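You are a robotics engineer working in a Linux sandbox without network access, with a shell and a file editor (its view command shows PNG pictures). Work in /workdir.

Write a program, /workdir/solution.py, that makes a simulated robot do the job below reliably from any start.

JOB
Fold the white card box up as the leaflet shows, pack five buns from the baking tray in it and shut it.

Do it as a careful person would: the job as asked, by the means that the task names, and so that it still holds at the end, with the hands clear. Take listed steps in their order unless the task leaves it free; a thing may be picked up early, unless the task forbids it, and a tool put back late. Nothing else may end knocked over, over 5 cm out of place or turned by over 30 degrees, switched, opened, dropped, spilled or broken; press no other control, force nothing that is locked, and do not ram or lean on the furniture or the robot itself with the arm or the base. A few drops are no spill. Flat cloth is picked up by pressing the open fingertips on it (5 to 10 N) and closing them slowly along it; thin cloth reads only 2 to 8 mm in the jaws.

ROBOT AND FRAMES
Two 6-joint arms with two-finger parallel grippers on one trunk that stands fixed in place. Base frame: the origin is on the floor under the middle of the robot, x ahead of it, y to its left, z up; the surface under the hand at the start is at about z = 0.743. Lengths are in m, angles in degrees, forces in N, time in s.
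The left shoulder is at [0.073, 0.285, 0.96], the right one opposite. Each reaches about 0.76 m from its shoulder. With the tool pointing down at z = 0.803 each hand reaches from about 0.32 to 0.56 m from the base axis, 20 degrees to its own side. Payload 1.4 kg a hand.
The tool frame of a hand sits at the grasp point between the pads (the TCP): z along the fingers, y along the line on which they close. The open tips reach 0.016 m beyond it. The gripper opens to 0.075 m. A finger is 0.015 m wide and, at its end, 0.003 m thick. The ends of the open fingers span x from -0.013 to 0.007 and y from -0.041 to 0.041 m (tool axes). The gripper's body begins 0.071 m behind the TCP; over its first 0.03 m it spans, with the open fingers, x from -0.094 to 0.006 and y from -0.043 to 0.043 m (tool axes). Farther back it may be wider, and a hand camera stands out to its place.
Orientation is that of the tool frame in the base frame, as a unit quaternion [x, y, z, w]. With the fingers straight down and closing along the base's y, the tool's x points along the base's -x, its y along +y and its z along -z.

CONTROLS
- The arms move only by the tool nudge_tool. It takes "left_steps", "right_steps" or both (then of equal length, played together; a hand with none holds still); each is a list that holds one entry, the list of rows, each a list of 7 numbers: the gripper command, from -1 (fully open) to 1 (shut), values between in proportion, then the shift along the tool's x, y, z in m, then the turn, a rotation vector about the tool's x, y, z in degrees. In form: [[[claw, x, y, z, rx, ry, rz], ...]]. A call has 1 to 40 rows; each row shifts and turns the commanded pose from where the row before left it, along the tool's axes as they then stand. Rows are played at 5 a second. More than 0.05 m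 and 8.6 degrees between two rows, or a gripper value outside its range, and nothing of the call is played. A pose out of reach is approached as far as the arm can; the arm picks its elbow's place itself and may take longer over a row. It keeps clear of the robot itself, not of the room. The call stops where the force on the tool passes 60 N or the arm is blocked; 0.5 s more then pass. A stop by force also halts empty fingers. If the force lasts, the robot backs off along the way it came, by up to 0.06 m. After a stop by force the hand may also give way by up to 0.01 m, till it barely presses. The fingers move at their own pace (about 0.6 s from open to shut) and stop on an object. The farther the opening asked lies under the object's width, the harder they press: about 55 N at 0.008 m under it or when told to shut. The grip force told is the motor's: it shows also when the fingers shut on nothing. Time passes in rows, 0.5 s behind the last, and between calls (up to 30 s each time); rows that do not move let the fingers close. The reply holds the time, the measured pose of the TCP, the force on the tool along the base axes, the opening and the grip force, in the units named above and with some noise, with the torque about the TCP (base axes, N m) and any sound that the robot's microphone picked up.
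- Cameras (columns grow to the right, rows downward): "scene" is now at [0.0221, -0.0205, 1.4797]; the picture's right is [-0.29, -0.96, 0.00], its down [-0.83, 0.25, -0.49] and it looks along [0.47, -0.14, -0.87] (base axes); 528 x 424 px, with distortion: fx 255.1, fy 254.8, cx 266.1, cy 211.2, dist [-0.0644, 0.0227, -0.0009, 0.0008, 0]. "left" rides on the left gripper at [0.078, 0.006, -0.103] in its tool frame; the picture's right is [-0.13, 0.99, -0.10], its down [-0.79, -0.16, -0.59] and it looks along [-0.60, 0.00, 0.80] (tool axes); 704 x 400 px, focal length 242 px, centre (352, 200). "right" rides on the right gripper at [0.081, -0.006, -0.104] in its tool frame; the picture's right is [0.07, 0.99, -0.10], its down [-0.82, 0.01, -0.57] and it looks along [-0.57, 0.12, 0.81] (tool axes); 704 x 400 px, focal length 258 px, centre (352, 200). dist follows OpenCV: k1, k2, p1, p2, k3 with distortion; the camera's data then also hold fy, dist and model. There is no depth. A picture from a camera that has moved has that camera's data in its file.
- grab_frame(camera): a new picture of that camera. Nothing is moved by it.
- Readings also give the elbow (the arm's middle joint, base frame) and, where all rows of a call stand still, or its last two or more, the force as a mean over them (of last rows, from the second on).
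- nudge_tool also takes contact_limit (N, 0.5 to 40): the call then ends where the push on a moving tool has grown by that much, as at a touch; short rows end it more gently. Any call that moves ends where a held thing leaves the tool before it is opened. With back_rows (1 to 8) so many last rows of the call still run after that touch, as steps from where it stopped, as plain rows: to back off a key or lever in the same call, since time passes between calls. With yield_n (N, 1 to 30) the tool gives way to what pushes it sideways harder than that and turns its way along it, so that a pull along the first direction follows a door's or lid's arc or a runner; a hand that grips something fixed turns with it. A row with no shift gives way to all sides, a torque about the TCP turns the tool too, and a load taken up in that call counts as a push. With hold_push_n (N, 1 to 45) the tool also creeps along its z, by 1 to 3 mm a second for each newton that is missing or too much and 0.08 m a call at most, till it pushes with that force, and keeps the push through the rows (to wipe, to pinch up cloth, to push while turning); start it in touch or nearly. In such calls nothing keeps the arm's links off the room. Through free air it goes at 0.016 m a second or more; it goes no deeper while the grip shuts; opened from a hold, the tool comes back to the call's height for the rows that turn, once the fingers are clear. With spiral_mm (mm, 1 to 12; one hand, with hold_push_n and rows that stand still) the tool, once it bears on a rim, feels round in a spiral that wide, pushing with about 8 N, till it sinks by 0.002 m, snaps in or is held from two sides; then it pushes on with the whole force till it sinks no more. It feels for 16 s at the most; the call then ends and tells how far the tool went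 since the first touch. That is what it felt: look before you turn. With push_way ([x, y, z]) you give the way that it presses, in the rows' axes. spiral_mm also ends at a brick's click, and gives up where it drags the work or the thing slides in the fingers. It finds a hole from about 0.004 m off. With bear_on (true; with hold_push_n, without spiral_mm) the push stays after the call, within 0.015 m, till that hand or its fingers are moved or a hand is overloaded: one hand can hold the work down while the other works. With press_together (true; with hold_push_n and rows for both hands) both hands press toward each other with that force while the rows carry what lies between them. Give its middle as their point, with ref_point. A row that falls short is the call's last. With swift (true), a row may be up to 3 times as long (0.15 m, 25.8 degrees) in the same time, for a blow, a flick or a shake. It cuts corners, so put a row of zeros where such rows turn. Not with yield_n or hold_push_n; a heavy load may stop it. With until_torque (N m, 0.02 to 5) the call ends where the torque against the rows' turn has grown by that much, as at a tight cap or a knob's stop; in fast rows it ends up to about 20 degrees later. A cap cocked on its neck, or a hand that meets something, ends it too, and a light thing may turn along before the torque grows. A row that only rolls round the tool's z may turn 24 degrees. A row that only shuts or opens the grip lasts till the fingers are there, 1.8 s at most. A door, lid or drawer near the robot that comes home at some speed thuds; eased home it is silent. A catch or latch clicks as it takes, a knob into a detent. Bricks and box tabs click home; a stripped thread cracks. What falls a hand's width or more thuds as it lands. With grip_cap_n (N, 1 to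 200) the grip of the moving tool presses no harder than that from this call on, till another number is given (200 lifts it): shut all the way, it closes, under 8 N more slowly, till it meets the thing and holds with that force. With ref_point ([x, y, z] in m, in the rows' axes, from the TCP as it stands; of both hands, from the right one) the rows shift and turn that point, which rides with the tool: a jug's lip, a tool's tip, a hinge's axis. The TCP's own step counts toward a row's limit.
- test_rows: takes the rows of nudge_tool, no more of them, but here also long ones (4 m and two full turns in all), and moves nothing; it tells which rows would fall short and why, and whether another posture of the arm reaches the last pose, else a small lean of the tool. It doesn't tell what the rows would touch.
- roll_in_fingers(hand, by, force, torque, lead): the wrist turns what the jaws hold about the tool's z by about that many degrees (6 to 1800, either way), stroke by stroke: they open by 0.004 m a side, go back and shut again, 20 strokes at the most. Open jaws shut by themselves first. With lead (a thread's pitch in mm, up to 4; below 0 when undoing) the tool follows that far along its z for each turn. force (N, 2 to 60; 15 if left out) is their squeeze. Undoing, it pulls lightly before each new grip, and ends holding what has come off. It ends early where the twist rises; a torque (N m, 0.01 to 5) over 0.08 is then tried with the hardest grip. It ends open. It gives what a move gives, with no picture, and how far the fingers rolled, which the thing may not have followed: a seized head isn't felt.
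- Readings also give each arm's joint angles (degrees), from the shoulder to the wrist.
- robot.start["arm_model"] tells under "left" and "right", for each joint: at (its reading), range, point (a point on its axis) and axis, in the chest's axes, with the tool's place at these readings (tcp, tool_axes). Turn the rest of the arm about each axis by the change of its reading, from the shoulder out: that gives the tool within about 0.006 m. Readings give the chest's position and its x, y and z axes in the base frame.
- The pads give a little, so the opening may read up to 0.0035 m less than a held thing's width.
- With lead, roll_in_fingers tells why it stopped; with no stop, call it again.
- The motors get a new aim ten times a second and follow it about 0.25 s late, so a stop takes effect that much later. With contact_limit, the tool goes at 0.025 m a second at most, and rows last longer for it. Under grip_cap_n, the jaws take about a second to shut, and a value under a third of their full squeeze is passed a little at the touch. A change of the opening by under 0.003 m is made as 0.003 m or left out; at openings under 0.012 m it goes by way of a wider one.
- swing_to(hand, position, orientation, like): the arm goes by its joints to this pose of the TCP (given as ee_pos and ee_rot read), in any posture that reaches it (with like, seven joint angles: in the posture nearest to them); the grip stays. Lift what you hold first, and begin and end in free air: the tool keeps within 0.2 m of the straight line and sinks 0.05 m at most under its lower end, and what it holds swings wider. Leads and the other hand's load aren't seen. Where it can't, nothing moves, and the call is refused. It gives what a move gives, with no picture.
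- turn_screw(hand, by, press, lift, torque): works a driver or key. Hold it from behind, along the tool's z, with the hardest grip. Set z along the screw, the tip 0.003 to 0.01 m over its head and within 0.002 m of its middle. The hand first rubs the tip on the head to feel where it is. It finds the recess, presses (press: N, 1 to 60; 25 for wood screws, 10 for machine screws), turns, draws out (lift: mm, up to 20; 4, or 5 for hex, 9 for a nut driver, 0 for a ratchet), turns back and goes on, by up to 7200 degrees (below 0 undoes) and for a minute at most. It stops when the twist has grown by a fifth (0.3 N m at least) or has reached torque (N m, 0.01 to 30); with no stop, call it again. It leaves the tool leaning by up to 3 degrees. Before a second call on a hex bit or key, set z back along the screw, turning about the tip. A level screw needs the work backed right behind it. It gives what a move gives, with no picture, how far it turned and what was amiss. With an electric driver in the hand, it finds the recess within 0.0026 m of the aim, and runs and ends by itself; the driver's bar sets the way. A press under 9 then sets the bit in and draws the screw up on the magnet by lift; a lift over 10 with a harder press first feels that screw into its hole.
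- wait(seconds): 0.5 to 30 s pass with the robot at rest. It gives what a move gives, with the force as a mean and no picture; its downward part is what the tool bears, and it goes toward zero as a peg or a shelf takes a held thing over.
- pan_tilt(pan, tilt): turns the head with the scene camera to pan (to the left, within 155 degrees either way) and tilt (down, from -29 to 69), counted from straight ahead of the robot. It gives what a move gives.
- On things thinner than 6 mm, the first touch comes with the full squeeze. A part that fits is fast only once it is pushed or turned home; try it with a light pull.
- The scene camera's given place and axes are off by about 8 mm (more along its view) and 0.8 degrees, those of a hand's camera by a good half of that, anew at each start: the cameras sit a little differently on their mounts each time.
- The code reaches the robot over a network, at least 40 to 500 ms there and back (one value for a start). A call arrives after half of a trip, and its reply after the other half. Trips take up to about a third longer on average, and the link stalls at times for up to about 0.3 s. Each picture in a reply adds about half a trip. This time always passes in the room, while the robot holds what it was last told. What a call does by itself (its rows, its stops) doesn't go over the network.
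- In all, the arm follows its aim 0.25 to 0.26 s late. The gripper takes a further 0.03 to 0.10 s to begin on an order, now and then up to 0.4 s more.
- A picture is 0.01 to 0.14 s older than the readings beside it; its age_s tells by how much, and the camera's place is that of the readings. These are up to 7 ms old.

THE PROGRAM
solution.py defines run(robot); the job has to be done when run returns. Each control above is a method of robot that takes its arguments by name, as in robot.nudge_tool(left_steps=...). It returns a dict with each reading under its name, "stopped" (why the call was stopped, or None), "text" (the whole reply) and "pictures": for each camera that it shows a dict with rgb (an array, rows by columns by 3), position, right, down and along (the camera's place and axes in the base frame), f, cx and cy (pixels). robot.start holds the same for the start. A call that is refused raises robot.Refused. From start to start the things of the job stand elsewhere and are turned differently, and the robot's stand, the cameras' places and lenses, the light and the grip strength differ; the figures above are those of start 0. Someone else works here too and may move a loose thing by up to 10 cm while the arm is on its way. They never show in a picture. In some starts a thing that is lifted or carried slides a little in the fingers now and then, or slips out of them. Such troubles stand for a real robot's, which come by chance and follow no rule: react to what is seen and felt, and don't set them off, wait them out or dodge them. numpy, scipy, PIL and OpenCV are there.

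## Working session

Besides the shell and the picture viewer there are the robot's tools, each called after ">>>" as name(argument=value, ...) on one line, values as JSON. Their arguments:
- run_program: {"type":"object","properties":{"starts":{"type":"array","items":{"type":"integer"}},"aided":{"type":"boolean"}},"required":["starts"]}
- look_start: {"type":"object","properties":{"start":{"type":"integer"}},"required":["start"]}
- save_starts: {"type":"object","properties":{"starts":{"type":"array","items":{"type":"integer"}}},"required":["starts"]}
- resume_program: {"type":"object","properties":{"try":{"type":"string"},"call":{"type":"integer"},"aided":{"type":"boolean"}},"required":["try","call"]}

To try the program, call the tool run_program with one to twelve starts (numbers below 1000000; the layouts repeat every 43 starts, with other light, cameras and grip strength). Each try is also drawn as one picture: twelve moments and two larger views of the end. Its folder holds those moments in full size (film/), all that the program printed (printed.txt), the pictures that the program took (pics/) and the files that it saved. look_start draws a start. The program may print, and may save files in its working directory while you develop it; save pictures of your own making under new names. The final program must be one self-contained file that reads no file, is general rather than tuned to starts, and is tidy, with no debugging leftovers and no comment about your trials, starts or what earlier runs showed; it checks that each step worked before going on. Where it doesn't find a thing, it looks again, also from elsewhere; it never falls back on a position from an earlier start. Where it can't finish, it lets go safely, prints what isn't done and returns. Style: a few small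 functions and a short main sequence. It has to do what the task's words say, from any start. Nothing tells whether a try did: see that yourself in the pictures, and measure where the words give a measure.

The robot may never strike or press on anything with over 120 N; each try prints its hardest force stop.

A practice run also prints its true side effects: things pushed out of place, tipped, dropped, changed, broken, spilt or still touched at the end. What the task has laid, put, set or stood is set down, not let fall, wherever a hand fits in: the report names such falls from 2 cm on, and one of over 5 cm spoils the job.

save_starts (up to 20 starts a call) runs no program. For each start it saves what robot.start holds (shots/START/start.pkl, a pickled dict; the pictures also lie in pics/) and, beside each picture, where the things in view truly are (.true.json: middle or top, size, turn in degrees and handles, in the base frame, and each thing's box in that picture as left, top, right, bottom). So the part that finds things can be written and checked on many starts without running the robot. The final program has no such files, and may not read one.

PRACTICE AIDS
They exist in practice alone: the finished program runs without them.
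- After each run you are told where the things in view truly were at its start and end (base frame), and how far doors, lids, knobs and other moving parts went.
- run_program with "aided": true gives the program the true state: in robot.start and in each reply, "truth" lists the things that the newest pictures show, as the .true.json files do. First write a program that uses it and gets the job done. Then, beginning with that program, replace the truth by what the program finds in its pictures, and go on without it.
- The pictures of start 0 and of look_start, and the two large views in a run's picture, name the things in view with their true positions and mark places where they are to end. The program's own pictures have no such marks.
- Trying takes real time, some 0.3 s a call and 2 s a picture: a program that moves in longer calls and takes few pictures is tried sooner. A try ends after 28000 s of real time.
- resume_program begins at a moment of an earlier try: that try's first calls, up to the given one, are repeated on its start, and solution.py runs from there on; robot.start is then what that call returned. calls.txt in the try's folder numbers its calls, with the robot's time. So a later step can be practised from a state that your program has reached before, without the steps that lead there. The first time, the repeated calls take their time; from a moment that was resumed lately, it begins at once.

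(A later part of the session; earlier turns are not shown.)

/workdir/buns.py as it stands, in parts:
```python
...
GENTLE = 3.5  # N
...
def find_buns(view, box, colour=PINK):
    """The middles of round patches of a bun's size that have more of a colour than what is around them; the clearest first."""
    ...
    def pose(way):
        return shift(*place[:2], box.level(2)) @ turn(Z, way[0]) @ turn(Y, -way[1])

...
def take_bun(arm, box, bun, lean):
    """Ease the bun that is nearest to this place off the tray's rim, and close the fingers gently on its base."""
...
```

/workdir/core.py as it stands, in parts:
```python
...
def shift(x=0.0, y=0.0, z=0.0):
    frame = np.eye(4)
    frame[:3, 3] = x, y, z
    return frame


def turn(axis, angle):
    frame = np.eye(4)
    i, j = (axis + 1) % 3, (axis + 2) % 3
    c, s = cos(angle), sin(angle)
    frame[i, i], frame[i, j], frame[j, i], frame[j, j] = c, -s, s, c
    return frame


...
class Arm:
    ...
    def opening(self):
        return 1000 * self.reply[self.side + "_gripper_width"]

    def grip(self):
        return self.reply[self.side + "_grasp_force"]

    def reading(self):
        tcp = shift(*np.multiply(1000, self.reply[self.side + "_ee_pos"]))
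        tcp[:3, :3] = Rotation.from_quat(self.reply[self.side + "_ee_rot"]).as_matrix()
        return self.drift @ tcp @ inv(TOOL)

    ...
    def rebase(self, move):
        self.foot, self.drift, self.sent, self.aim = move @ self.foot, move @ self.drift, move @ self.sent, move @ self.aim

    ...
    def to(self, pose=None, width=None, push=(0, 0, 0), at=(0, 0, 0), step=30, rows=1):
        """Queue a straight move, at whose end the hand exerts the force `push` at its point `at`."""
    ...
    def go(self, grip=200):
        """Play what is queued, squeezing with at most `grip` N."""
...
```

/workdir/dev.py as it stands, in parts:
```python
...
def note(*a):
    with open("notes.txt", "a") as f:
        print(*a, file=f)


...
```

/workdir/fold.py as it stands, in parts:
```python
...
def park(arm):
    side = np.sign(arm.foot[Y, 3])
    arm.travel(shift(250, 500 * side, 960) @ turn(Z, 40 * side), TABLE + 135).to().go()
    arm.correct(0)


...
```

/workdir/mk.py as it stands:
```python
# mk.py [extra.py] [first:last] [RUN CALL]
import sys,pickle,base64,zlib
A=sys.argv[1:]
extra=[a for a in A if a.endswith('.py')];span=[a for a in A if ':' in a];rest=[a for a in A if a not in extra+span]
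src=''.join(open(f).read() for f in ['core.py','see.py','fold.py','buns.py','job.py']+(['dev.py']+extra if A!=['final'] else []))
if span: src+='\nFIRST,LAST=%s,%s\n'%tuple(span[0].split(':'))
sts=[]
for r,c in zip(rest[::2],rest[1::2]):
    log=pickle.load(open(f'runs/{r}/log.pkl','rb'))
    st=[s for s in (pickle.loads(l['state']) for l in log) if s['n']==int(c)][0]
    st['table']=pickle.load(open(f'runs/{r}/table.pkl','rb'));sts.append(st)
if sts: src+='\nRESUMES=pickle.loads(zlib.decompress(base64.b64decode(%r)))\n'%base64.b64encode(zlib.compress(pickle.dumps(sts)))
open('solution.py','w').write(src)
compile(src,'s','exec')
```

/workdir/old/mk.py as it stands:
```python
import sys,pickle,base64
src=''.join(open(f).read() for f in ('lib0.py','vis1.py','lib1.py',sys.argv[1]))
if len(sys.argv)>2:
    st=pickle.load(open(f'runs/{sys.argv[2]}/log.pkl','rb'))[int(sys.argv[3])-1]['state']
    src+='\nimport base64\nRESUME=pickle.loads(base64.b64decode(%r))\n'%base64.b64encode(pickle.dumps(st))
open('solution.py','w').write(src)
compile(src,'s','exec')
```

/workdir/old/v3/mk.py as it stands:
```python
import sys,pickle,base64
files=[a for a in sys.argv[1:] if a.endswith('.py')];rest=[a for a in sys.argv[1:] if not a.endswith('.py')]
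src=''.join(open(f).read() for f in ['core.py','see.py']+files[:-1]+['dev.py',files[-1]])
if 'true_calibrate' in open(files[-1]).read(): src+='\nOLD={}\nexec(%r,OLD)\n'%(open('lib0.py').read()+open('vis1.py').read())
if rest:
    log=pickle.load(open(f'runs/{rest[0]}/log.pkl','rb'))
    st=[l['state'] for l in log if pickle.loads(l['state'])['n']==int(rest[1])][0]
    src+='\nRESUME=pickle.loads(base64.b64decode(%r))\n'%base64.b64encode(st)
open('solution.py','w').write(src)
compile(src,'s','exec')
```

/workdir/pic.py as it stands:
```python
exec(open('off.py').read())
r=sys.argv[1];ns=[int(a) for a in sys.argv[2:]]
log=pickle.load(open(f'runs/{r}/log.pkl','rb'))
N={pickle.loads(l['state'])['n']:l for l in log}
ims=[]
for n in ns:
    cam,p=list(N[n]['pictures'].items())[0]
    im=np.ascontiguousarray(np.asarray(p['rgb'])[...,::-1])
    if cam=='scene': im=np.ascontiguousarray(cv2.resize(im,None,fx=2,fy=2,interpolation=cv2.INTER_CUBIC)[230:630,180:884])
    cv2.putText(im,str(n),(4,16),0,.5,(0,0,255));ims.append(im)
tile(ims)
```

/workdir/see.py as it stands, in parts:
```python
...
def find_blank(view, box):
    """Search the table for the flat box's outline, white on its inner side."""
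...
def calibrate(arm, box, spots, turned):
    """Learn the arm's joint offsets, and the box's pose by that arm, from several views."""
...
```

View /workdir/v/a.png

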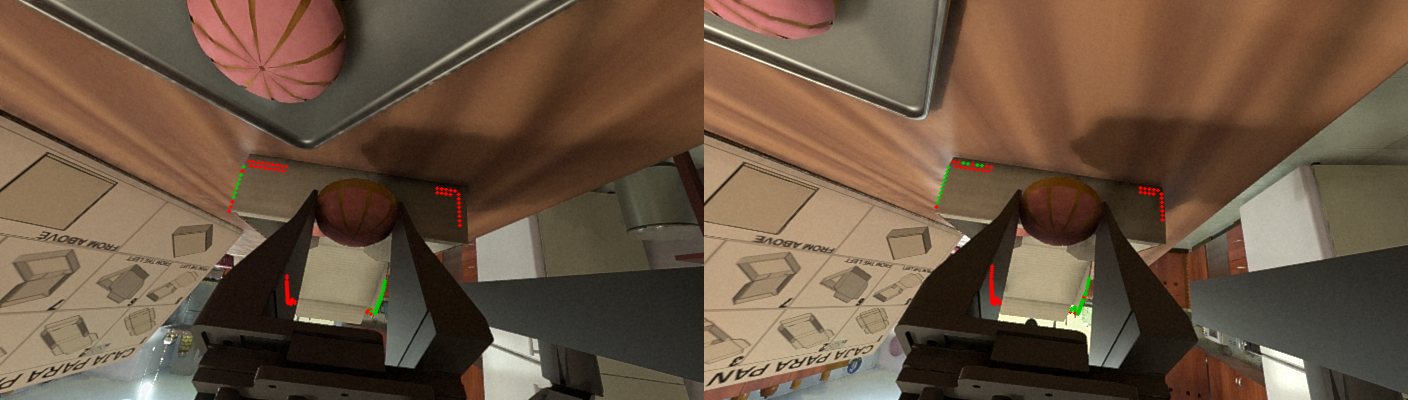

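```bash
cd /workdir && sed -n 322,327p runs/104_start52/notes.txt | cut -c1-330; sed -n '/^## 8/,/^## 9/p' runs/104_start78/notes.txt | sed 's/  */ /g; s/\[ /[/g; s/stops so far.*//; s/ off \[.*//' | grep -v 'w 7[45]\.[0-9]/75 | *$' | grep -v '^ buns' | cut -c1-150
```

```text
609 811s l [46 41 92] err [-1 -1 -3  0  0  0] w 75.0/75 |
    look 0.73 pose err [0.6 2.2 0.1 0.2] off [ 0.1  0.   0.  -0.1  0.   0. ]
## 2 raise_the_sides call 610 box 349 284 748 -5 Ls82 Rs83
   TEST left hand would fall short: row 4 (row 4: joint 6 at its end (1 is at the shoulder); short by 0.007 m and 0.0 degrees; no clear posture reaches the last pose from here; it does with the tool turned by [4.0, 15.0, 0.0] degrees about the base axes)
  ?? fail left has no room for its work ['main', 'attempt', 'calibrate_the_right_arm', 'go']
!! FAILED the left arm has no room for its work ['calibrate_the_right_arm:1093', 'go:283', '_fail:1413', 'fail:163']
## 8 raise_the_back_wall call 1523 box 405 136 743 -8 Ls89 Rs?89 LF?90 RF?90 LB87 RB87 fw?90 wt?79 iw?100 bw31 Lw91 Rw91 fl37
1532 1672s r [99 -353 1] err [-1 0 -1 0 0 0] w 42.2/0 | 
 took [82. 65.] lean 20
1534 1674s r [99 -353 11] err [-1 0 -1 0 0 0] w 42.2/0 | 
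1536 1680s r [0 -150 39] err [0 0 -1 0 0 0] w 42.2/0 | 
 approach 0.44 pose err [5.5 -0.3 1.8 1.5] wt 89/79 iw 89/100 fl 44/37
1539 1685s r [-2 6 5] err [-2 1 -1 0 0 0] w 42.2/0 | 
1541 1688s r [1 -9 29] err [1 0 -3 0 0 0] w 55.1/55 | 
1552 1709s l [-1 8 2] err [0 1 0 0 0 0] w 44.5/0 | LB86 
 took [83. 87.] lean 4
1554 1711s l [0 7 12] err [1 1 0 0 0 0] w 44.5/0 | 
1556 1716s l [37 54 2] err [0 -1 -1 0 0 0] w 44.5/0 | 
1558 1718s l [36 56 33] err [-1 -1 0 0 0 0] w 54.3/55 | 
1569 1741s r [134 -419 4] err [-2 -1 2 0 0 0] w 35.0/0 | 
 took [80. 59.] lean 20
1571 1742s r [136 -418 15] err [0 -1 3 0 0 0] w 36.1/0 | 
1573 1747s r [-5 -150 45] err [-5 0 4 0 0 0] w 36.1/0 | 
 approach 0.35 pose err [5.6 0.5 1.8 1.5] wt 89/79 iw 89/100 fl 44/37
1576 1752s r [-4 4 11] err [-4 -1 5 0 0 0] w 36.1/0 | 
1578 1754s r [0 -11 34] err [0 -1 2 0 0 0] w 55.1/55 F[7 8 -1] g0 | 
1589 1777s l [4 6 2] err [5 1 0 0 -1 1] w 40.7/0 | 405 137 743 -8 
 took [83. 87.] lean 4
1591 1778s l [4 6 11] err [5 2 -1 0 0 0] w 40.7/0 | 
1593 1784s l [-33 56 2] err [4 1 -1 0 0 0] w 40.7/0 | 
1595 1786s l [-32 58 32] err [5 1 -1 0 0 0] w 54.7/55 | 
1606 1808s r [166 -316 5] err [0 2 3 0 0 0] w 40.3/0 | 
 took [79. 83.] lean 20
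1608 1810s r [167 -317 14] err [1 1 2 0 0 0] w 40.3/0 | 
1610 1815s r [-2 -149 41] err [-2 1 0 0 0 0] w 40.3/0 | 
 approach 0.51 pose err [5.3 0.1 1.8 1.6] wt 89/79 iw 89/100 fl 44/37
1613 1820s r [-2 7 10] err [-2 2 4 0 0 0] w 39.9/0 | 
1615 1822s r [1 -9 34] err [1 1 1 0 0 0] w 55.1/55 | 
1626 1845s r [228 -263 0] err [-2 0 -2 0 0 0] w 41.0/0 | 
 took [78. 98.] lean 24
1628 1847s r [228 -264 10] err [-2 -1 -2 -1 0 0] w 41.0/0 | 
1630 1851s r [34 -152 38] err [-3 -2 0 0 0 0] w 41.0/0 | 
 approach 0.52 pose err [1.8 7.3 1.8 1.2] wt 89/79 iw 89/100 fl 44/37
1633 1855s r [37 -42 4] err [0 3 1 0 0 0] w 41.0/0 F[-6 -5 2] g4 | 
1635 1857s r [39 -56 30] err [2 2 -1 0 0 0] w 55.1/55 | 
1646 1882s r [276 -300 0] err [1 1 -2 0 0 0] w 41.4/0 | 
 took [84. 52.] lean 32
1648 1884s r [275 -300 7] err [0 1 -5 0 1 0] w 41.4/0 | 
1650 1888s r [-38 -149 34] err [-1 1 -4 0 0 0] w 41.4/0 | 
 approach 0.75 pose err [0.4 0.3 1.8 -0.2] wt 89/79 iw 89/100 fl 44/37
1653 1892s r [-37 -46 6] err [0 -1 3 0 0 0] w 41.4/0 | 
1655 1894s r [-35 -62 30] err [2 -2 1 0 0 0] w 55.5/55 F[3 5 -3] g0 | 
## 9 pack_the_buns call 1658 box 405 137 743 -8 Ls89 Rs?89 LF?90 RF?90 LB86 RB87 fw?90 wt?79 iw?100 bw31 Lw91 Rw91 fl37
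```

```bash
cd /workdir && cat > g78.py <<'E'
import pickle,sys,glob,numpy as np
for d in sorted(glob.glob('runs/104*')):
    log=pickle.load(open(d+'/log.pkl','rb'));out=[];prev={}
    for l in log:
        if l['call']!='nudge_tool': continue
        st=pickle.loads(l['state'])
        if st['box']['angles']['back wall']<20: continue
        for s in 'left','right':
            w=1000*l[s+'_gripper_width']
            if st[s]['width']==0 and prev.get(s,0)>65 and 25<w<62: out.append(f"{s[0]}{w:.0f}/{l[s+'_grasp_force']:.1f}({l[s+'_force'][2]:.0f})")
            prev[s]=w
    T=[t for l in log[-300:] for t in l.get('truth',[]) if t['name']=='bun']
    print(d[9:],T[0]['size'] if T else '',*out)
E
python3 g78.py; python3 pic.py 104_start78 1567 1574 1587 1611
```

```text
start45 [0.051, 0.053, 0.024] r47/3.5(1) l48/2.8(1) r48/2.1(1) r47/3.4(0) l48/2.8(1) r48/2.6(1) l44/4.2(1) r48/2.9(1) l48/2.5(1) r47/3.4(-1) r47/3.9(0) l47/2.3(1) l47/2.7(-1)
start46 [0.052, 0.054, 0.025] r43/3.1(1) l43/4.3(1) r43/3.5(1) l44/4.6(0) r44/2.5(0) r44/3.8(1) r44/4.0(0)
start48 [0.052, 0.055, 0.026] r44/2.8(2) l42/4.8(0) r46/2.7(1) l44/3.2(0) r44/4.3(0) r43/4.5(1) r43/3.1(0)
start49 [0.051, 0.054, 0.025] r44/3.9(2) l48/2.3(2) r44/3.8(-1) l46/3.0(2) r45/3.0(-0) r47/2.6(-0) r47/3.2(1)
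start52 [0.051, 0.054, 0.027]
start53 [0.053, 0.056, 0.025] r49/5.0(1) l50/3.1(3) l47/5.2(2) l48/5.4(2) l50/3.8(4) l52/2.5(2) l50/3.7(3) l50/3.6(3) l49/4.0(2) l48/4.4(3) l47/5.6(2) l46/7.5(3) l48/4.3(2) l46/7.6(0) l51/3.2(2) l50/3.6(2) l47/5.4(2) l48/3.9(1) l48/4.5(3) l46/8.3(4) l51/3.4(4) l50/3.9(2) l49/6.0(4) l50/3.2(2) l48/4.8(2) l47/4.8(3) l48/4.4(4)
start55 [0.053, 0.056, 0.027] r47/3.3(1) l44/4.2(1) r46/4.2(1) l47/2.3(1) r47/3.7(-0) r46/3.6(0) r49/2.3(0)
start61 [0.053, 0.056, 0.025] r50/3.1(1) l47/3.6(1) r49/2.9(2) l49/4.2(1) r50/2.9(0) r47/5.6(2) r47/5.2(-0)
start63 [0.049, 0.051, 0.025] r40/4.5(0) l41/4.0(2) r41/3.1(1) l41/5.0(1) r44/2.5(1) r44/2.9(-0) r40/4.2(1) r40/5.1(1)
start70 [0.047, 0.05, 0.028] r41/2.5(-1) l39/4.4(2) r39/3.9(0) l38/4.3(2) r39/3.5(1) r37/5.2(1) r40/4.1(0)
start71 [0.053, 0.056, 0.024] r48/4.0(2) l48/2.5(1) r50/2.5(-0) l48/2.8(1) r47/2.7(0) r44/5.9(0) r47/3.6(-0)
start78 [0.048, 0.05, 0.025] r42/2.9(1) l44/2.3(1) r35/5.0(1) l41/3.8(1) r40/5.0(1) r41/3.7(1) r41/3.4(0)
```

View /workdir/v/a.png

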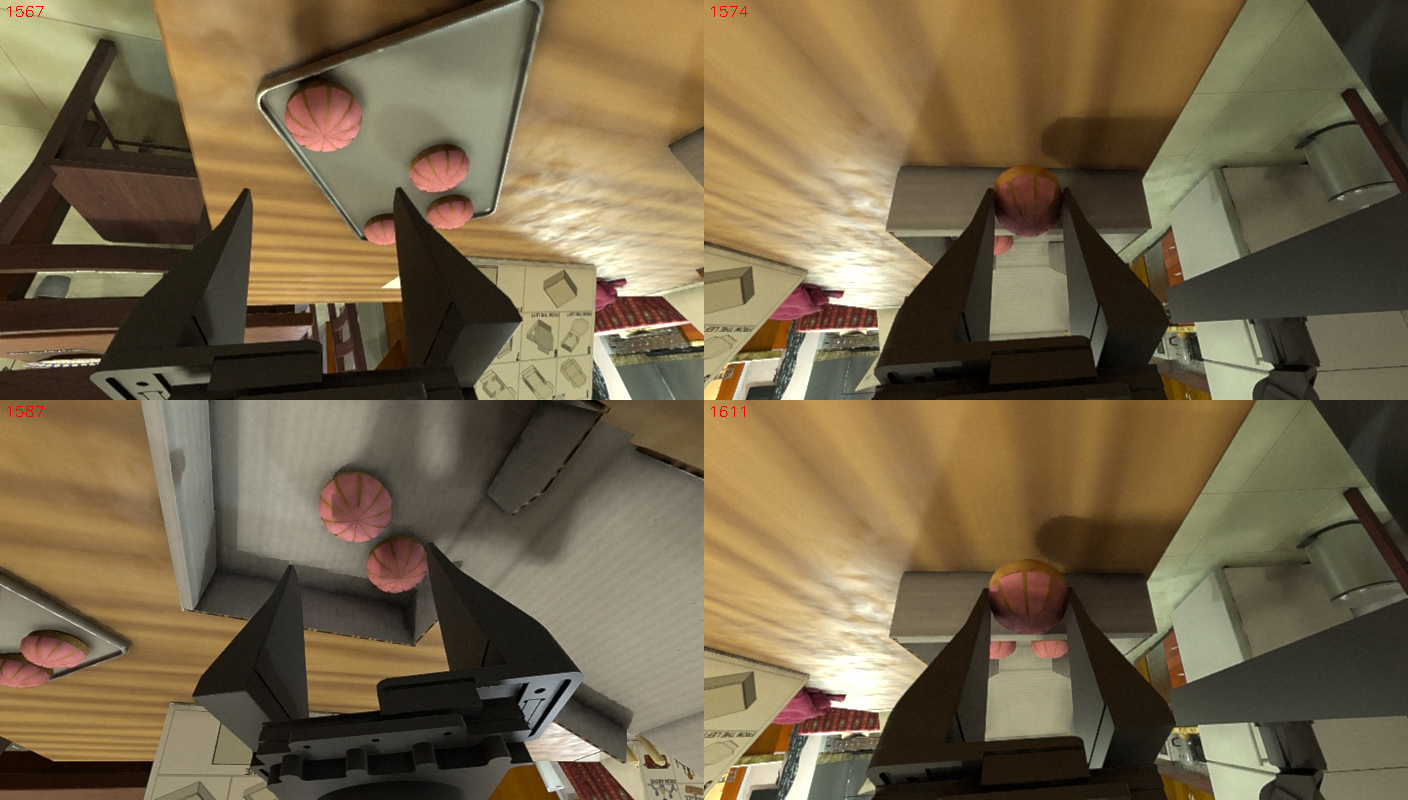

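```bash
cd /workdir && cat > g78.py <<'E'
import pickle,sys,glob,numpy as np,cv2
log=pickle.load(open('runs/104_start78/log.pkl','rb'));ims=[]
for l in log:
    st=pickle.loads(l['state'])
    if 1525<st['n']<1658 and l['call']=='nudge_tool':
        for s in 'left','right':
            if 20<1000*l[s+'_gripper_width']<50: print(st['n'],s[0],l['t'],1000*l[s+'_gripper_width'],l[s+'_grasp_force'],l[s+'_force'],end=' ; ')
    if st['n'] in (1567,1587,1611,1574) and l['call']=='grab_frame':
        p=list(l['pictures'].values())[0]['rgb'];c={1567:(323,117),1587:(356,107),1574:(324,200),1611:(324,195)}[st['n']]
        ims.append(cv2.resize(np.asarray(p)[c[1]-50:c[1]+50,c[0]-50:c[0]+50,::-1],None,fx=3.5,fy=3.5,interpolation=cv2.INTER_CUBIC))
        print('\n',st['n'],[(t['size'],t['centre']) for t in l['truth'] if t['name']=='bun'])
cv2.imwrite('v/a.png',np.hstack(ims))
E
python3 g78.py; cat x10.py
```

```text
1532 r 1672.4 42.2 2.9 [-0.4, 0.0, 1.2] ; 1534 r 1674.0 42.2 2.7 [-0.5, 0.4, -0.6] ; 1536 r 1680.3 42.2 2.6 [-3.9, -2.5, -0.2] ; 1539 r 1685.4 42.2 3.4 [-0.5, 0.0, 2.5] ; 1552 l 1709.2 44.5 2.3 [1.2, -0.4, 0.9] ; 1554 l 1710.9 44.5 2.5 [1.9, -0.6, -0.8] ; 1556 l 1716.1 44.5 2.1 [-1.8, 0.0, 0.9] ; 
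 1567 [([0.048, 0.05, 0.025], [0.45, 0.188, 0.757]), ([0.048, 0.05, 0.025], [0.654, -0.202, 0.758]), ([0.048, 0.05, 0.025], [0.536, -0.195, 0.758]), ([0.048, 0.05, 0.025], [0.498, -0.304, 0.758]), ([0.048, 0.05, 0.025], [0.606, -0.141, 0.758])]
1569 r 1740.7 35.0 5.0 [-2.1, -0.4, 1.1] ; 1571 r 1742.3 36.1 6.8 [0.4, 0.5, -0.1] ; 1573 r 1746.7 36.1 7.0 [0.0, -0.1, -0.3] ; 
 1574 [([0.048, 0.05, 0.025], [0.45, 0.188, 0.757]), ([0.048, 0.05, 0.025], [0.386, -0.009, 0.796]), ([0.048, 0.05, 0.025], [0.536, -0.195, 0.758]), ([0.048, 0.05, 0.025], [0.606, -0.141, 0.758]), ([0.048, 0.05, 0.025], [0.654, -0.202, 0.758])]
1576 r 1751.8 36.1 6.7 [-0.3, -0.2, 1.2] ; 
 1587 [([0.048, 0.05, 0.025], [0.45, 0.188, 0.757]), ([0.048, 0.05, 0.025], [0.406, 0.144, 0.757]), ([0.048, 0.05, 0.025], [0.536, -0.195, 0.758]), ([0.048, 0.05, 0.025], [0.606, -0.141, 0.758]), ([0.048, 0.05, 0.025], [0.654, -0.202, 0.758])]
1589 l 1776.8 40.7 3.8 [-0.9, -0.9, 1.0] ; 1591 l 1778.5 40.7 4.3 [1.3, -0.3, -0.9] ; 1593 l 1784.1 40.7 4.8 [-0.7, -0.4, 0.4] ; 1606 r 1808.5 40.300000000000004 5.0 [-2.9, -0.4, 0.9] ; 1608 r 1810.1 40.300000000000004 5.2 [0.6, 0.1, -1.5] ; 1610 r 1815.0 40.300000000000004 5.7 [1.5, 1.2, -1.3] ; 
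 1611 [([0.048, 0.05, 0.025], [0.45, 0.188, 0.757]), ([0.048, 0.05, 0.025], [0.383, 0.203, 0.757]), ([0.048, 0.05, 0.025], [0.387, -0.012, 0.792]), ([0.048, 0.05, 0.025], [0.606, -0.141, 0.758]), ([0.048, 0.05, 0.025], [0.654, -0.202, 0.758])]
1613 r 1820.0 39.9 5.3 [-0.3, 0.7, 1.1] ; 1626 r 1845.3 41.0 3.7 [2.2, 0.4, 0.8] ; 1628 r 1846.9 41.0 3.0 [-0.5, -0.4, -1.1] ; 1630 r 1850.8 41.0 3.8 [1.3, 1.1, -0.9] ; 1633 r 1854.9 41.0 3.6 [-6.0, -4.9, 1.7] ; 1646 r 1881.9 41.4 3.4 [-2.9, -0.2, 0.2] ; 1648 r 1883.5 41.4 3.1 [0.6, -0.9, -0.5] ; 1650 r 1887.6 41.4 3.1 [0.7, 0.9, -0.2] ; 1653 r 1892.0 41.4 2.9 [0.0, 0.2, 1.8] ; 

def main(L, R, box, table):
    view = table.view()
    find_blank(view, box)
    seen = box.pose
    spots = [shift(0, -170, 90) @ turn(Z, 80) @ turn(Y, -15), shift(-60, -130, 120) @ turn(X, 15) @ turn(Z, 20), shift(30, -160, 120) @ turn(X, 20) @ turn(Z, 140)]
    calibrate(R, box, spots, 3)
    move = shift(*(R.reading() - R.pose())[:3, 3])
    R.rebase(move)
    box.pose = move @ box.pose
    table.drift = box.pose @ inv(seen) @ table.drift
    park(R)
    buns = find_buns(table.view(), box)
    for k in range(24):
        try:
            if k % 6 == 0 or lost:
                hold = take_bun(R, box, buns[k // 6], 20)
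            else:
                R.to(width=0, rows=13).go(GENTLE)
            lost = False
            say = lambda: f"{R.opening():.1f}/{R.grip():.1f}"
            out = ["AB"[k % 2], say()]
            w, cap = [(0, 1.5), (R.opening() - 0.7, GENTLE)][k % 2]
            try:
                R.to(width=w, rows=2).go(cap)
                out.append(say())
                for h in 10, 36, 36:
                    R.to(shift(z=h) @ hold, step=8).go(cap)
                    out.append(say())
                there = R.over(shift(400, -30, box.level(38)) @ turn(Z, 70) @ turn(Y, -20), 0)
                R.travel(there, box.level(38), R.width).go(cap)
                R.correct(0)
                out.append(say())
                R.travel(shift(z=36) @ hold, box.level(38), R.width).go(cap)
                out.append(say())
                if R.grip() > 1:
                    R.to(hold, step=8).to(rows=2).go(cap)
                else:
                    lost = True
            except Failed as e:
                out.append(f"LOST {say()}")
                lost = True
            note("@@", k, *out)
            R.to(width=62 + k % 5, rows=4).go(GENTLE)
        except Failed as e:
            note("@@", k, e)
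            lost = True
    park(R)
```

View /workdir/v/a.png

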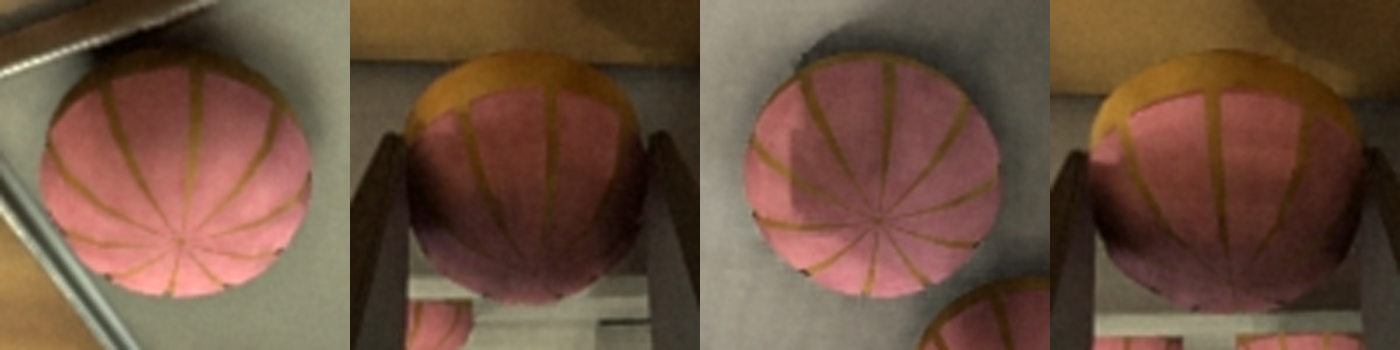

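```bash
cd /workdir && for r in $(grep -l '@@' runs/09[5-9]*/notes.txt runs/10[0-3]*/notes.txt); do echo $r $(grep -c '@@' $r); done; for r in $(grep -l '@@' runs/10[0-3]*/notes.txt | tail -2); do grep '@@' $r | head -14; done; ls x*.py
```

```text
runs/095_start46/notes.txt 14
runs/095_start48/notes.txt 21
runs/095_start52/notes.txt 14
runs/095_start56/notes.txt 23
runs/095_start62/notes.txt 4
runs/095_start70/notes.txt 2
runs/096_start46/notes.txt 5
runs/097_start46/notes.txt 3
runs/098_start46/notes.txt 12
runs/099_start46/notes.txt 12
runs/099_start48/notes.txt 12
runs/099_start63/notes.txt 12
runs/099_start70/notes.txt 12
runs/100_start46/notes.txt 16
runs/100_start52/notes.txt 14
runs/100_start70/notes.txt 4
runs/101_start0/notes.txt 20
runs/101_start43/notes.txt 20
runs/101_start46/notes.txt 20
runs/101_start49/notes.txt 20
runs/101_start57/notes.txt 20
runs/101_start71/notes.txt 20
runs/102_start0/notes.txt 15
runs/102_start46/notes.txt 15
runs/102_start49/notes.txt 15
runs/102_start71/notes.txt 15
runs/103_start0/notes.txt 24
runs/103_start46/notes.txt 24
runs/103_start49/notes.txt 24
runs/103_start71/notes.txt 24
@@ 0 A 47.7/2.2 47.7/2.5 47.7/2.8 47.7/2.7 47.7/2.6 47.7/2.4 47.7/2.5
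@@ 1 B 46.7/3.1 46.7/2.8 46.7/3.0 46.7/2.9 46.7/3.3 46.7/3.0 46.7/2.9
@@ 2 A 47.5/2.9 47.5/2.5 47.5/2.8 47.5/2.6 47.5/2.7 47.5/2.0 47.5/2.8
@@ 3 B 48.0/2.2 48.0/2.3 48.0/2.5 48.0/2.3 48.0/2.2 48.0/2.2 48.0/2.3
@@ 4 A 46.9/3.4 46.9/2.4 46.9/2.9 46.9/3.1 46.9/3.0 47.0/2.6 46.9/2.6
@@ 5 B 43.5/5.8 43.5/6.2 43.5/5.9 43.5/5.7 43.5/6.0 43.5/6.2 43.5/5.7
@@ 6 A 47.2/2.5 47.2/2.6 47.2/1.5 47.2/1.9 47.2/2.4 47.2/2.3 47.2/2.0
@@ 7 B 43.0/5.8 43.0/6.2 43.0/6.2 43.0/6.0 43.0/6.3 43.0/5.0 43.0/5.3
@@ 8 A 45.6/2.6 45.6/3.0 45.6/2.3 45.6/2.9 45.6/2.5 45.6/2.6 45.6/2.3
@@ 9 B 45.9/2.9 45.9/2.4 45.9/2.9 45.9/2.3 45.9/2.0 45.9/2.0 45.9/2.3
@@ 10 A 43.8/3.9 43.8/4.1 43.8/4.6 43.8/4.3 43.8/4.5 43.8/4.2 43.8/4.3
@@ 11 B 46.2/2.5 46.2/2.3 46.2/2.1 46.2/2.4 46.2/1.8 46.2/2.3 46.2/2.6
@@ 12 A 45.0/3.8 45.0/2.6 45.0/2.9 41.9/5.4 38.7/12.9 38.0/5.4 38.0/6.1
@@ 13 B 43.5/2.0 43.5/2.0 LOST 43.1/3.0
@@ 0 A 45.6/5.6 45.6/5.7 45.6/5.1 45.6/5.4 45.6/4.8 45.4/5.4 45.4/4.9
@@ 1 B 48.4/2.4 48.4/2.6 48.4/2.5 48.4/2.5 48.4/3.2 48.4/2.5 48.4/2.5
@@ 2 A 48.4/2.2 48.4/2.5 48.4/2.8 48.4/2.8 48.4/2.7 48.3/2.8 48.3/1.9
@@ 3 B 45.6/4.3 45.6/4.0 45.6/4.0 45.6/4.2 45.6/3.5 45.6/3.7 45.6/4.0
@@ 4 A 46.8/3.2 46.8/3.3 46.8/3.2 46.8/3.1 46.8/2.8 46.8/3.3 46.8/3.3
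@@ 5 B 47.4/2.7 47.4/2.3 47.4/2.6 47.4/2.5 47.4/2.9 47.4/2.1 47.4/2.5
@@ 6 A 49.9/2.3 49.9/2.3 49.9/2.6 49.9/2.5 49.9/2.5 49.9/2.7 49.9/2.8
@@ 7 B 47.3/4.1 47.3/4.0 47.3/4.4 47.3/4.3 47.3/4.3 47.3/4.2 47.3/4.5
@@ 8 A 49.6/3.4 49.6/2.4 49.6/2.7 49.6/2.6 49.6/2.3 49.6/2.8 49.6/2.4
@@ 9 B 49.5/2.4 49.5/2.8 49.5/2.9 49.5/3.4 49.5/2.9 49.5/2.0 49.5/2.8
@@ 10 A 48.8/3.4 48.8/2.8 48.8/2.8 48.8/2.9 48.8/3.1 48.8/3.4 48.8/3.2
@@ 11 B 49.6/2.7 49.6/2.7 49.6/2.2 49.6/2.7 49.6/2.4 49.6/2.3 49.6/2.0
@@ 12 A 49.5/2.1 49.5/2.5 49.5/2.7 49.5/2.6 49.5/2.6 49.5/2.7 49.5/2.5
@@ 13 B 47.9/3.8 47.9/4.0 47.9/3.2 47.9/3.6 47.9/3.4 47.9/3.1 47.9/3.3
x1.py
x10.py
x2.py
x3.py
x4.py
x5.py
x6.py
x7.py
x8.py
x9.py
```

```bash
cd /workdir && for r in 101_start46 101_start71 102_start46 102_start49; do echo $r; grep '@@' runs/$r/notes.txt | cut -c3-110; done; grep -h '@@' runs/103*/notes.txt | grep -E 'LOST|/(7|8|9|1[0-9])\.'
```

```text
101_start46
 0 z-0 g4.1 44.5 44.5 44.5 44.5 44.5 44.5
 1 z-0 g4.3 44.2 44.2 44.2 44.2 44.2 44.2
 2 z0 g4.1 41.8 41.8 41.8 41.5 41.8 41.8
 3 z1 g2.9 43.5 43.5 43.5 43.5 43.5 43.5
 4 z1 g4.6 43.2 43.2 43.2 43.2 43.2 43.2
 5 z0 g4.1 44.5 44.5 44.5 44.5 44.5 44.5
 6 z0 g3.0 45.2 45.2 45.2 45.2 45.2 45.2
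 7 z0 g4.9 41.8 41.8 41.8 41.8 41.8 41.8
 8 z0 g4.0 41.5 41.5 41.5 41.5 41.5 41.5
 9 z1 g4.2 43.9 43.9 43.9 43.9 42.2 42.2
 10 z0 g3.5 45.6 45.6 45.6 45.6 45.6 45.6
 11 z-0 g3.5 44.2 44.2 44.2 44.2 44.2 44.2
 12 z0 g2.9 42.5 42.5 45.9 42.5 42.5 42.5
 13 z1 g3.4 42.8 42.8 42.8 42.8 42.8 42.8
 14 z1 g3.4 44.9 44.9 44.9 44.9 44.9 44.9
 15 z0 g3.9 44.2 43.9 44.2 44.2 44.2 44.2
 16 z-0 g5.1 41.1 41.1 41.1 41.1 41.1 41.1
 17 z0 g3.4 42.5 42.5 42.5 42.5 42.5 42.5
 18 z1 g3.2 43.9 43.9 43.9 43.9 43.9 43.9
 19 z1 g4.4 44.2 44.2 44.2 44.2 44.2 44.2
101_start71
 0 z1 g3.1 48.1 48.1 48.1 48.1 48.1 48.1
 1 z4 g4.1 47.4 47.4 46.2 45.0 45.0 45.0
 2 z1 g5.6 46.6 46.6 46.6 46.6 46.6 46.6
 3 z3 g3.0 49.3 49.3 49.3 49.3 49.3 49.3
 4 z1 g2.0 50.5 50.5 53.1 LOST 33.6 the right arm lost its hold
 5 z1 g3.3 47.7 47.7 47.7 47.7 47.7 47.7
 6 z3 g4.5 46.9 46.9 46.9 46.9 46.9 46.9
 7 z2 g4.3 46.6 46.6 46.6 46.6 46.6 46.6
 8 z4 g5.6 45.1 45.3 45.3 45.3 45.3 45.3
 9 z1 g2.3 50.1 50.1 50.1 50.1 50.1 50.1
 10 z1 g2.9 47.9 47.7 47.7 47.7 47.9 47.7
 11 z2 g5.1 46.2 46.2 46.2 46.2 46.2 46.2
 12 z-0 g6.7 43.8 43.8 43.8 43.8 43.8 43.8
 13 z7 g2.5 47.5 47.5 47.5 47.5 47.5 47.5
 14 z1 g4.6 45.7 45.7 45.7 45.7 45.7 45.7
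 15 z1 g3.1 49.5 49.6 49.5 49.5 49.5 49.5
 16 z3 g2.5 49.6 49.6 49.6 49.6 49.6 49.6
 17 z0 g5.1 46.0 46.0 46.0 46.0 46.0 46.0
 18 z2 g2.6 47.9 47.9 47.9 47.9 47.9 47.9
 19 z3 g4.0 47.3 47.3 47.3 47.3 47.3 47.3
102_start46
 0 the right arm lost its hold
 1 the right arm lost its hold
 2 the right arm lost its hold
 3 the right arm lost its hold
 4 the right arm lost its hold
 5 the right arm lost its hold
 6 the right arm lost its hold
 7 the right arm lost its hold
 8 z1 c47.5 39.1/6.5 47.3/0.8 LOST 38.8/1.0 the right arm lost its hold
 9 the right arm lost its hold
 10 the right arm lost its hold
 11 the right arm lost its hold
 12 the right arm lost its hold
 13 the right arm lost its hold
 14 the right arm lost its hold
102_start49
 0 the right arm lost its hold
 1 the right arm lost its hold
 2 the right arm lost its hold
 3 the right arm lost its hold
 4 the right arm lost its hold
 5 the right arm lost its hold
 6 the right arm lost its hold
 7 the right arm lost its hold
 8 the right arm lost its hold
 9 the right arm lost its hold
 10 the right arm lost its hold
 11 the right arm lost its hold
 12 the right arm lost its hold
 13 the right arm lost its hold
 14 the right arm lost its hold
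@@ 5 B 45.2/2.6 45.2/2.7 45.2/2.6 45.2/2.0 45.2/2.4 LOST 44.6/1.5
@@ 11 B 42.2/2.7 42.2/2.3 42.2/3.1 42.2/2.8 42.2/1.9 42.2/2.4 LOST 41.6/1.8
@@ 12 A 45.0/3.8 45.0/2.6 45.0/2.9 41.9/5.4 38.7/12.9 38.0/5.4 38.0/6.1
@@ 13 B 43.5/2.0 43.5/2.0 LOST 43.1/3.0
@@ 21 B 47.3/3.2 47.3/2.9 47.3/3.2 47.3/3.3 47.3/2.2 LOST 47.5/0.0
@@ 21 B 44.1/7.3 44.1/7.2 44.1/6.6 44.1/6.6 44.1/6.5 44.1/7.2 44.1/7.0
```

```bash
cd /workdir && ls runs/102_start46 old; sed -n 8,40p runs/102_start46/notes.txt | sed 's/  */ /g' | cut -c1-170
```

```text
old:
buns.py
cal.pkl
cal1.py
cal2.py
core.py
dev.py
e1.py
e10.py
e11.py
e12.py
e13.py
e14.py
e15.py
e16.py
e17.py
e18.py
e19.py
e2.py
e20.py
e21.py
e22.py
e23.py
e24.py
e25.py
e3.py
e4.py
e5.py
e6.py
e7.py
e8.py
e9.py
fold.py
fold0.py
fold1.py
fold2.py
job.py
lib1.py
mk.py
r088
r092
r094
r104
reach.py
see.py
t1.py
t10.py
t11.py
t12.py
t13.py
t14.py
t2.py
t3.py
t4.py
t5.py
t6.py
t7.py
t8.py
t9.py
v3
v4
v5
v6

runs/102_start46:
calls.txt
film
film.png
log.pkl
notes.txt
pics
printed.txt
solution.py
table.pkl
17 39s r [ -74 -697 217] err [ 0 -1 0 0 0 0] w 75.1/75 |
 buns [ 7 -291] [ 9 -365] [ 86 -342] [ 163 -392] [ 174 -302] true [ 179 -302 15] [ 166 -392 15] [ 10 -289 15] [ 11 -364 15] [ 88 -341 15]
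20 44s r [ 6 -291 66] err [-1 0 -2 0 0 0] w 75.1/75 |
 buns [ 7 -291] [ 86 -344] [ 157 -393] [ 14 -363] [ 167 -311] true [ 179 -302 15] [ 167 -392 15] [ 10 -289 15] [ 11 -364 15] [ 88 -341 15]
23 48s r [ 10 -291 68] err [3 0 0 0 0 0] w 75.1/75 |
 buns [ 86 -340] [ 7 -291] [ 170 -305] true [ 179 -302 15] [ 167 -392 15] [ 10 -289 15] [ 11 -364 15] [ 88 -341 15]
26 55s r [ 22 -294 2] err [3 0 0 0 0 0] w 54.4/54 |
28 57s r [ 21 -294 2] err [ 2 -1 0 0 0 0] w 49.3/49 |
30 59s r [ 21 -294 2] err [ 2 0 0 0 -1 0] w 42.8/45 | stopped in row 3 (right hand): the held thing left the tool; the commanded pose is now the measured one
 ?? fail right lost its hold ['take_bun', 'take_bun', 'close_on_bun', 'go']
@@ 0 the right arm lost its hold
32 63s r [ 8 -367 68] err [-1 -1 0 0 0 0] w 75.1/75 |
 buns [ 18 -294] [ 79 -347] [ 5 -368] [ 163 -310] true [ 179 -302 15] [ 167 -392 15] [ 25 -287 15] [ 11 -364 15] [ 88 -341 15]
35 66s r [ 4 -368 67] err [-1 0 -1 0 0 0] w 75.1/75 |
 buns [ 16 -296] [ 7 -366] [ 79 -347] [ 152 -400] [ 165 -310] true [ 179 -302 15] [ 167 -392 15] [ 25 -287 15] [ 11 -364 15] [ 88 -341 15]
38 74s r [ 0 -356 2] err [1 0 0 0 0 0] w 54.1/54 |
40 75s r [ 0 -356 2] err [1 0 0 0 0 0] w 46.9/48 | stopped in row 2 (right hand): the held thing left the tool; the commanded pose is now the measured one
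 ?? fail right lost its hold ['take_bun', 'take_bun', 'close_on_bun', 'go']
@@ 1 the right arm lost its hold
42 79s r [ 86 -342 69] err [ 0 -1 1 0 0 0] w 75.1/75 | heard: thud
 buns [ 21 -291] [ 83 -346] [ 169 -309] [ 158 -397] true [ 12 -350 15] [ 167 -392 15] [ 25 -287 15] [ 88 -341 15] [ 179 -301 15]
45 82s r [ 82 -347 67] err [ 0 -1 -1 0 0 0] w 75.1/75 |
 buns [ 83 -346] [ 169 -307] [ 25 -291] [ 153 -396] true [ 12 -350 15] [ 167 -392 15] [ 25 -287 15] [ 88 -341 15] [ 179 -301 15]
48 89s r [ 83 -348 3] err [ 0 -1 1 0 0 0] w 54.1/54 |
50 91s r [ 83 -348 3] err [ 0 -1 1 0 0 0] w 47.9/48 |
52 93s r [ 83 -347 3] err [0 0 1 0 0 0] w 42.8/43 |
54 96s r [ 84 -348 3] err [ 1 -1 1 0 0 0] w 38.1/38 | stopped in row 3 (right hand): the held thing left the tool; the commanded pose is now the measured one
 ?? fail right lost its hold ['take_bun', 'take_bun', 'close_on_bun', 'go']
@@ 2 the right arm lost its hold
56 100s r [ 163 -394 69] err [ 0 -2 1 0 0 0] w 75.1/75 | heard: thud
 buns [ 171 -311] [ 160 -399] true [ 12 -349 15] [ 100 -342 15] [ 25 -287 15] [ 167 -392 15] [ 179 -301 15]
59 102s r [ 159 -400 67] err [-1 -1 -1 0 1 0] w 75.1/75 |
 buns [ 171 -311] [ 162 -399] [ 101 -348] true [ 12 -349 15] [ 100 -342 15] [ 25 -287 15] [ 167 -392 15] [ 179 -301 15]
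```

```bash
cd /workdir && grep -n -A16 'def close_on_bun' runs/102_start46/solution.py; cat > g78.py <<'E'
import pickle,sys,glob,numpy as np,cv2
for d in ('102_start46','102_start71'):
  log=pickle.load(open(f'runs/{d}/log.pkl','rb'));k=0
  for l in log:
    st=pickle.loads(l['state'])
    if l['call']=='nudge_tool':
        w=1000*l['right_gripper_width']
        if w<60: print(f"{st['right']['width']:.1f}>{w:.1f}/{l['right_grasp_force']}{'!' if l['stopped'] else ''}",end=' ');k=1
        elif k: print();k=0
E
python3 g78.py
```

```text
1007:def close_on_bun(arm):
1008-    """Close step by step till the bun is held snugly."""
1009-    while arm.grip() < SNUG - 1.5:
1010-        if arm.width < 32:
1011-            arm.fail("has no bun in its fingers")
1012-        arm.to(width=arm.width - max(3.2, (SNUG - arm.grip()) / SPRING), rows=3).go()
1013-
1014-
1015-def take_bun(arm, box, bun, lean):
1016-    """Ease the bun that is nearest to this place off the tray's rim, and close the fingers gently on its base."""
1017-    others, view = [], None
1018-    for count in range(5):
1019-        hold = hand_on(arm, box, bun, 76, others, range(-180, 180, 10), lean, 76, view)
1020-        arm.travel(arm.over(hold, box.level(68)), box.level(68 if count else 140)).to().go()
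1021-        view = glance(arm)
1022-        buns = sorted(find_buns(view, box), key=lambda other: norm(other - bun))
1023-        if not buns:
54.0>54.4/1.4 49.2>49.3/1.6 44.8>42.8/4.4! 
54.0>54.1/0.2 47.8>46.9/1.1! 
54.0>54.1/0.4 48.0>47.9/1.2 43.0>42.8/1.3 38.1>38.1/0.1! 
54.0>54.1/0.5 48.1>46.9/2.2! 
54.0>54.1/0.8 48.5>48.6/1.0 43.2>43.5/2.1 39.4>40.1/0.8 33.9>32.6/4.8! 
54.0>53.7/0.1 47.6>45.9/1.6! 
54.0>54.1/0.4 48.0>46.6/1.7! 
54.0>53.7/0.0 47.5>47.6/0.1 41.1>40.8/1.0! 
54.0>53.7/0.0 47.5>39.1/6.5 47.5>47.3/0.8 42.0>41.1/3.4 38.8>38.8/1.0! 55.0>54.7/0.0 
54.0>54.1/0.1 47.6>47.9/0.1 41.2>41.1/0.3 35.1>32.3/7.0! 
54.0>54.1/0.1 47.6>46.2/1.4! 
54.0>54.1/0.3 47.9>47.9/1.4 43.1>36.4/15.8! 
54.0>54.1/0.1 47.6>47.9/0.1 41.2>41.1/1.0! 
54.0>53.7/0.1 47.6>47.9/0.1 41.2>41.1/0.4! 
54.0>53.7/0.1 47.6>47.6/0.1 41.2>39.8/0.7! 54.0>54.0/0.8 48.5>47.5/3.6! 
54.0>52.4/1.8 49.8>49.8/2.3! 
54.0>53.9/0.1 47.6>46.6/3.9! 
54.0>53.9/0.7! 
54.0>53.9/0.3 47.9>46.6/3.8! 
54.0>53.7/0.5 48.1>47.3/3.1! 
54.0>54.0/0.6 48.2>46.6/3.1! 
54.0>53.9/0.5! 
54.0>53.9/0.9 48.6>47.4/2.8! 
54.0>54.1/0.4 48.0>48.4/2.1 44.1>44.2/2.4! 
54.0>53.9/0.8! 
54.0>53.6/0.0 47.5>46.9/3.5! 
54.0>54.0/0.3! 
54.0>54.0/0.8 48.5>48.8/1.5! 
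54.0>53.7/0.1 47.6>48.1/2.2 43.9>44.1/5.0 43.9>44.1/5.2 43.9>44.1/5.1 43.9>44.1/5.1 43.9>44.1/5.6 43.9>44.1/4.6 58.1>58.0/0.1 
```

```bash
cd /workdir && cat > x11.py <<'E'

def main(L, R, box, table):
    view = table.view()
    find_blank(view, box)
    seen = box.pose
    spots = [shift(0, -170, 90) @ turn(Z, 80) @ turn(Y, -15), shift(-60, -130, 120) @ turn(X, 15) @ turn(Z, 20), shift(30, -160, 120) @ turn(X, 20) @ turn(Z, 140)]
    calibrate(R, box, spots, 3)
    move = shift(*(R.reading() - R.pose())[:3, 3])
    R.rebase(move)
    box.pose = move @ box.pose
    table.drift = box.pose @ inv(seen) @ table.drift
    park(R)
    buns = sorted(find_buns(table.view(), box), key=lambda bun: norm(bun - R.foot[:3, 3]))
    for k in range(72):
        try:
            if k % 18 == 0 or lost:
                hold = take_bun(R, box, buns[k // 18], 20)
                R.to(width=66, rows=4).go(GENTLE)
            lost = False
            say = lambda: f"{R.opening():.1f}/{R.grip():.1f}"
            mode = k % 4
            cap = (1.6, 2.2, 2.8, 3.5)[mode]
            R.to(width=0, rows=8).go(cap)
            out = [cap, say()]
            R.to(rows=(18, 12, 8, 5)[mode]).go(cap)
            out.append(say())
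            cap = max(1.5, R.grip() / 2)
            try:
                R.to(shift(z=10) @ hold, step=4).to(rows=2).go(cap)
                out.append(say())
                R.to(hold, step=8).go(cap)
            except Failed as e:
                out.append(f"LOST {say()}")
                lost = True
            lost |= R.opening() < 33
            note("@@", k, *out)
            R.to(width=66 + k % 5, rows=4).go(GENTLE)
        except Failed as e:
            note("@@", k, e)
            lost = True
    park(R)
E
python3 mk.py x11.py
```

```text
(no output)
```

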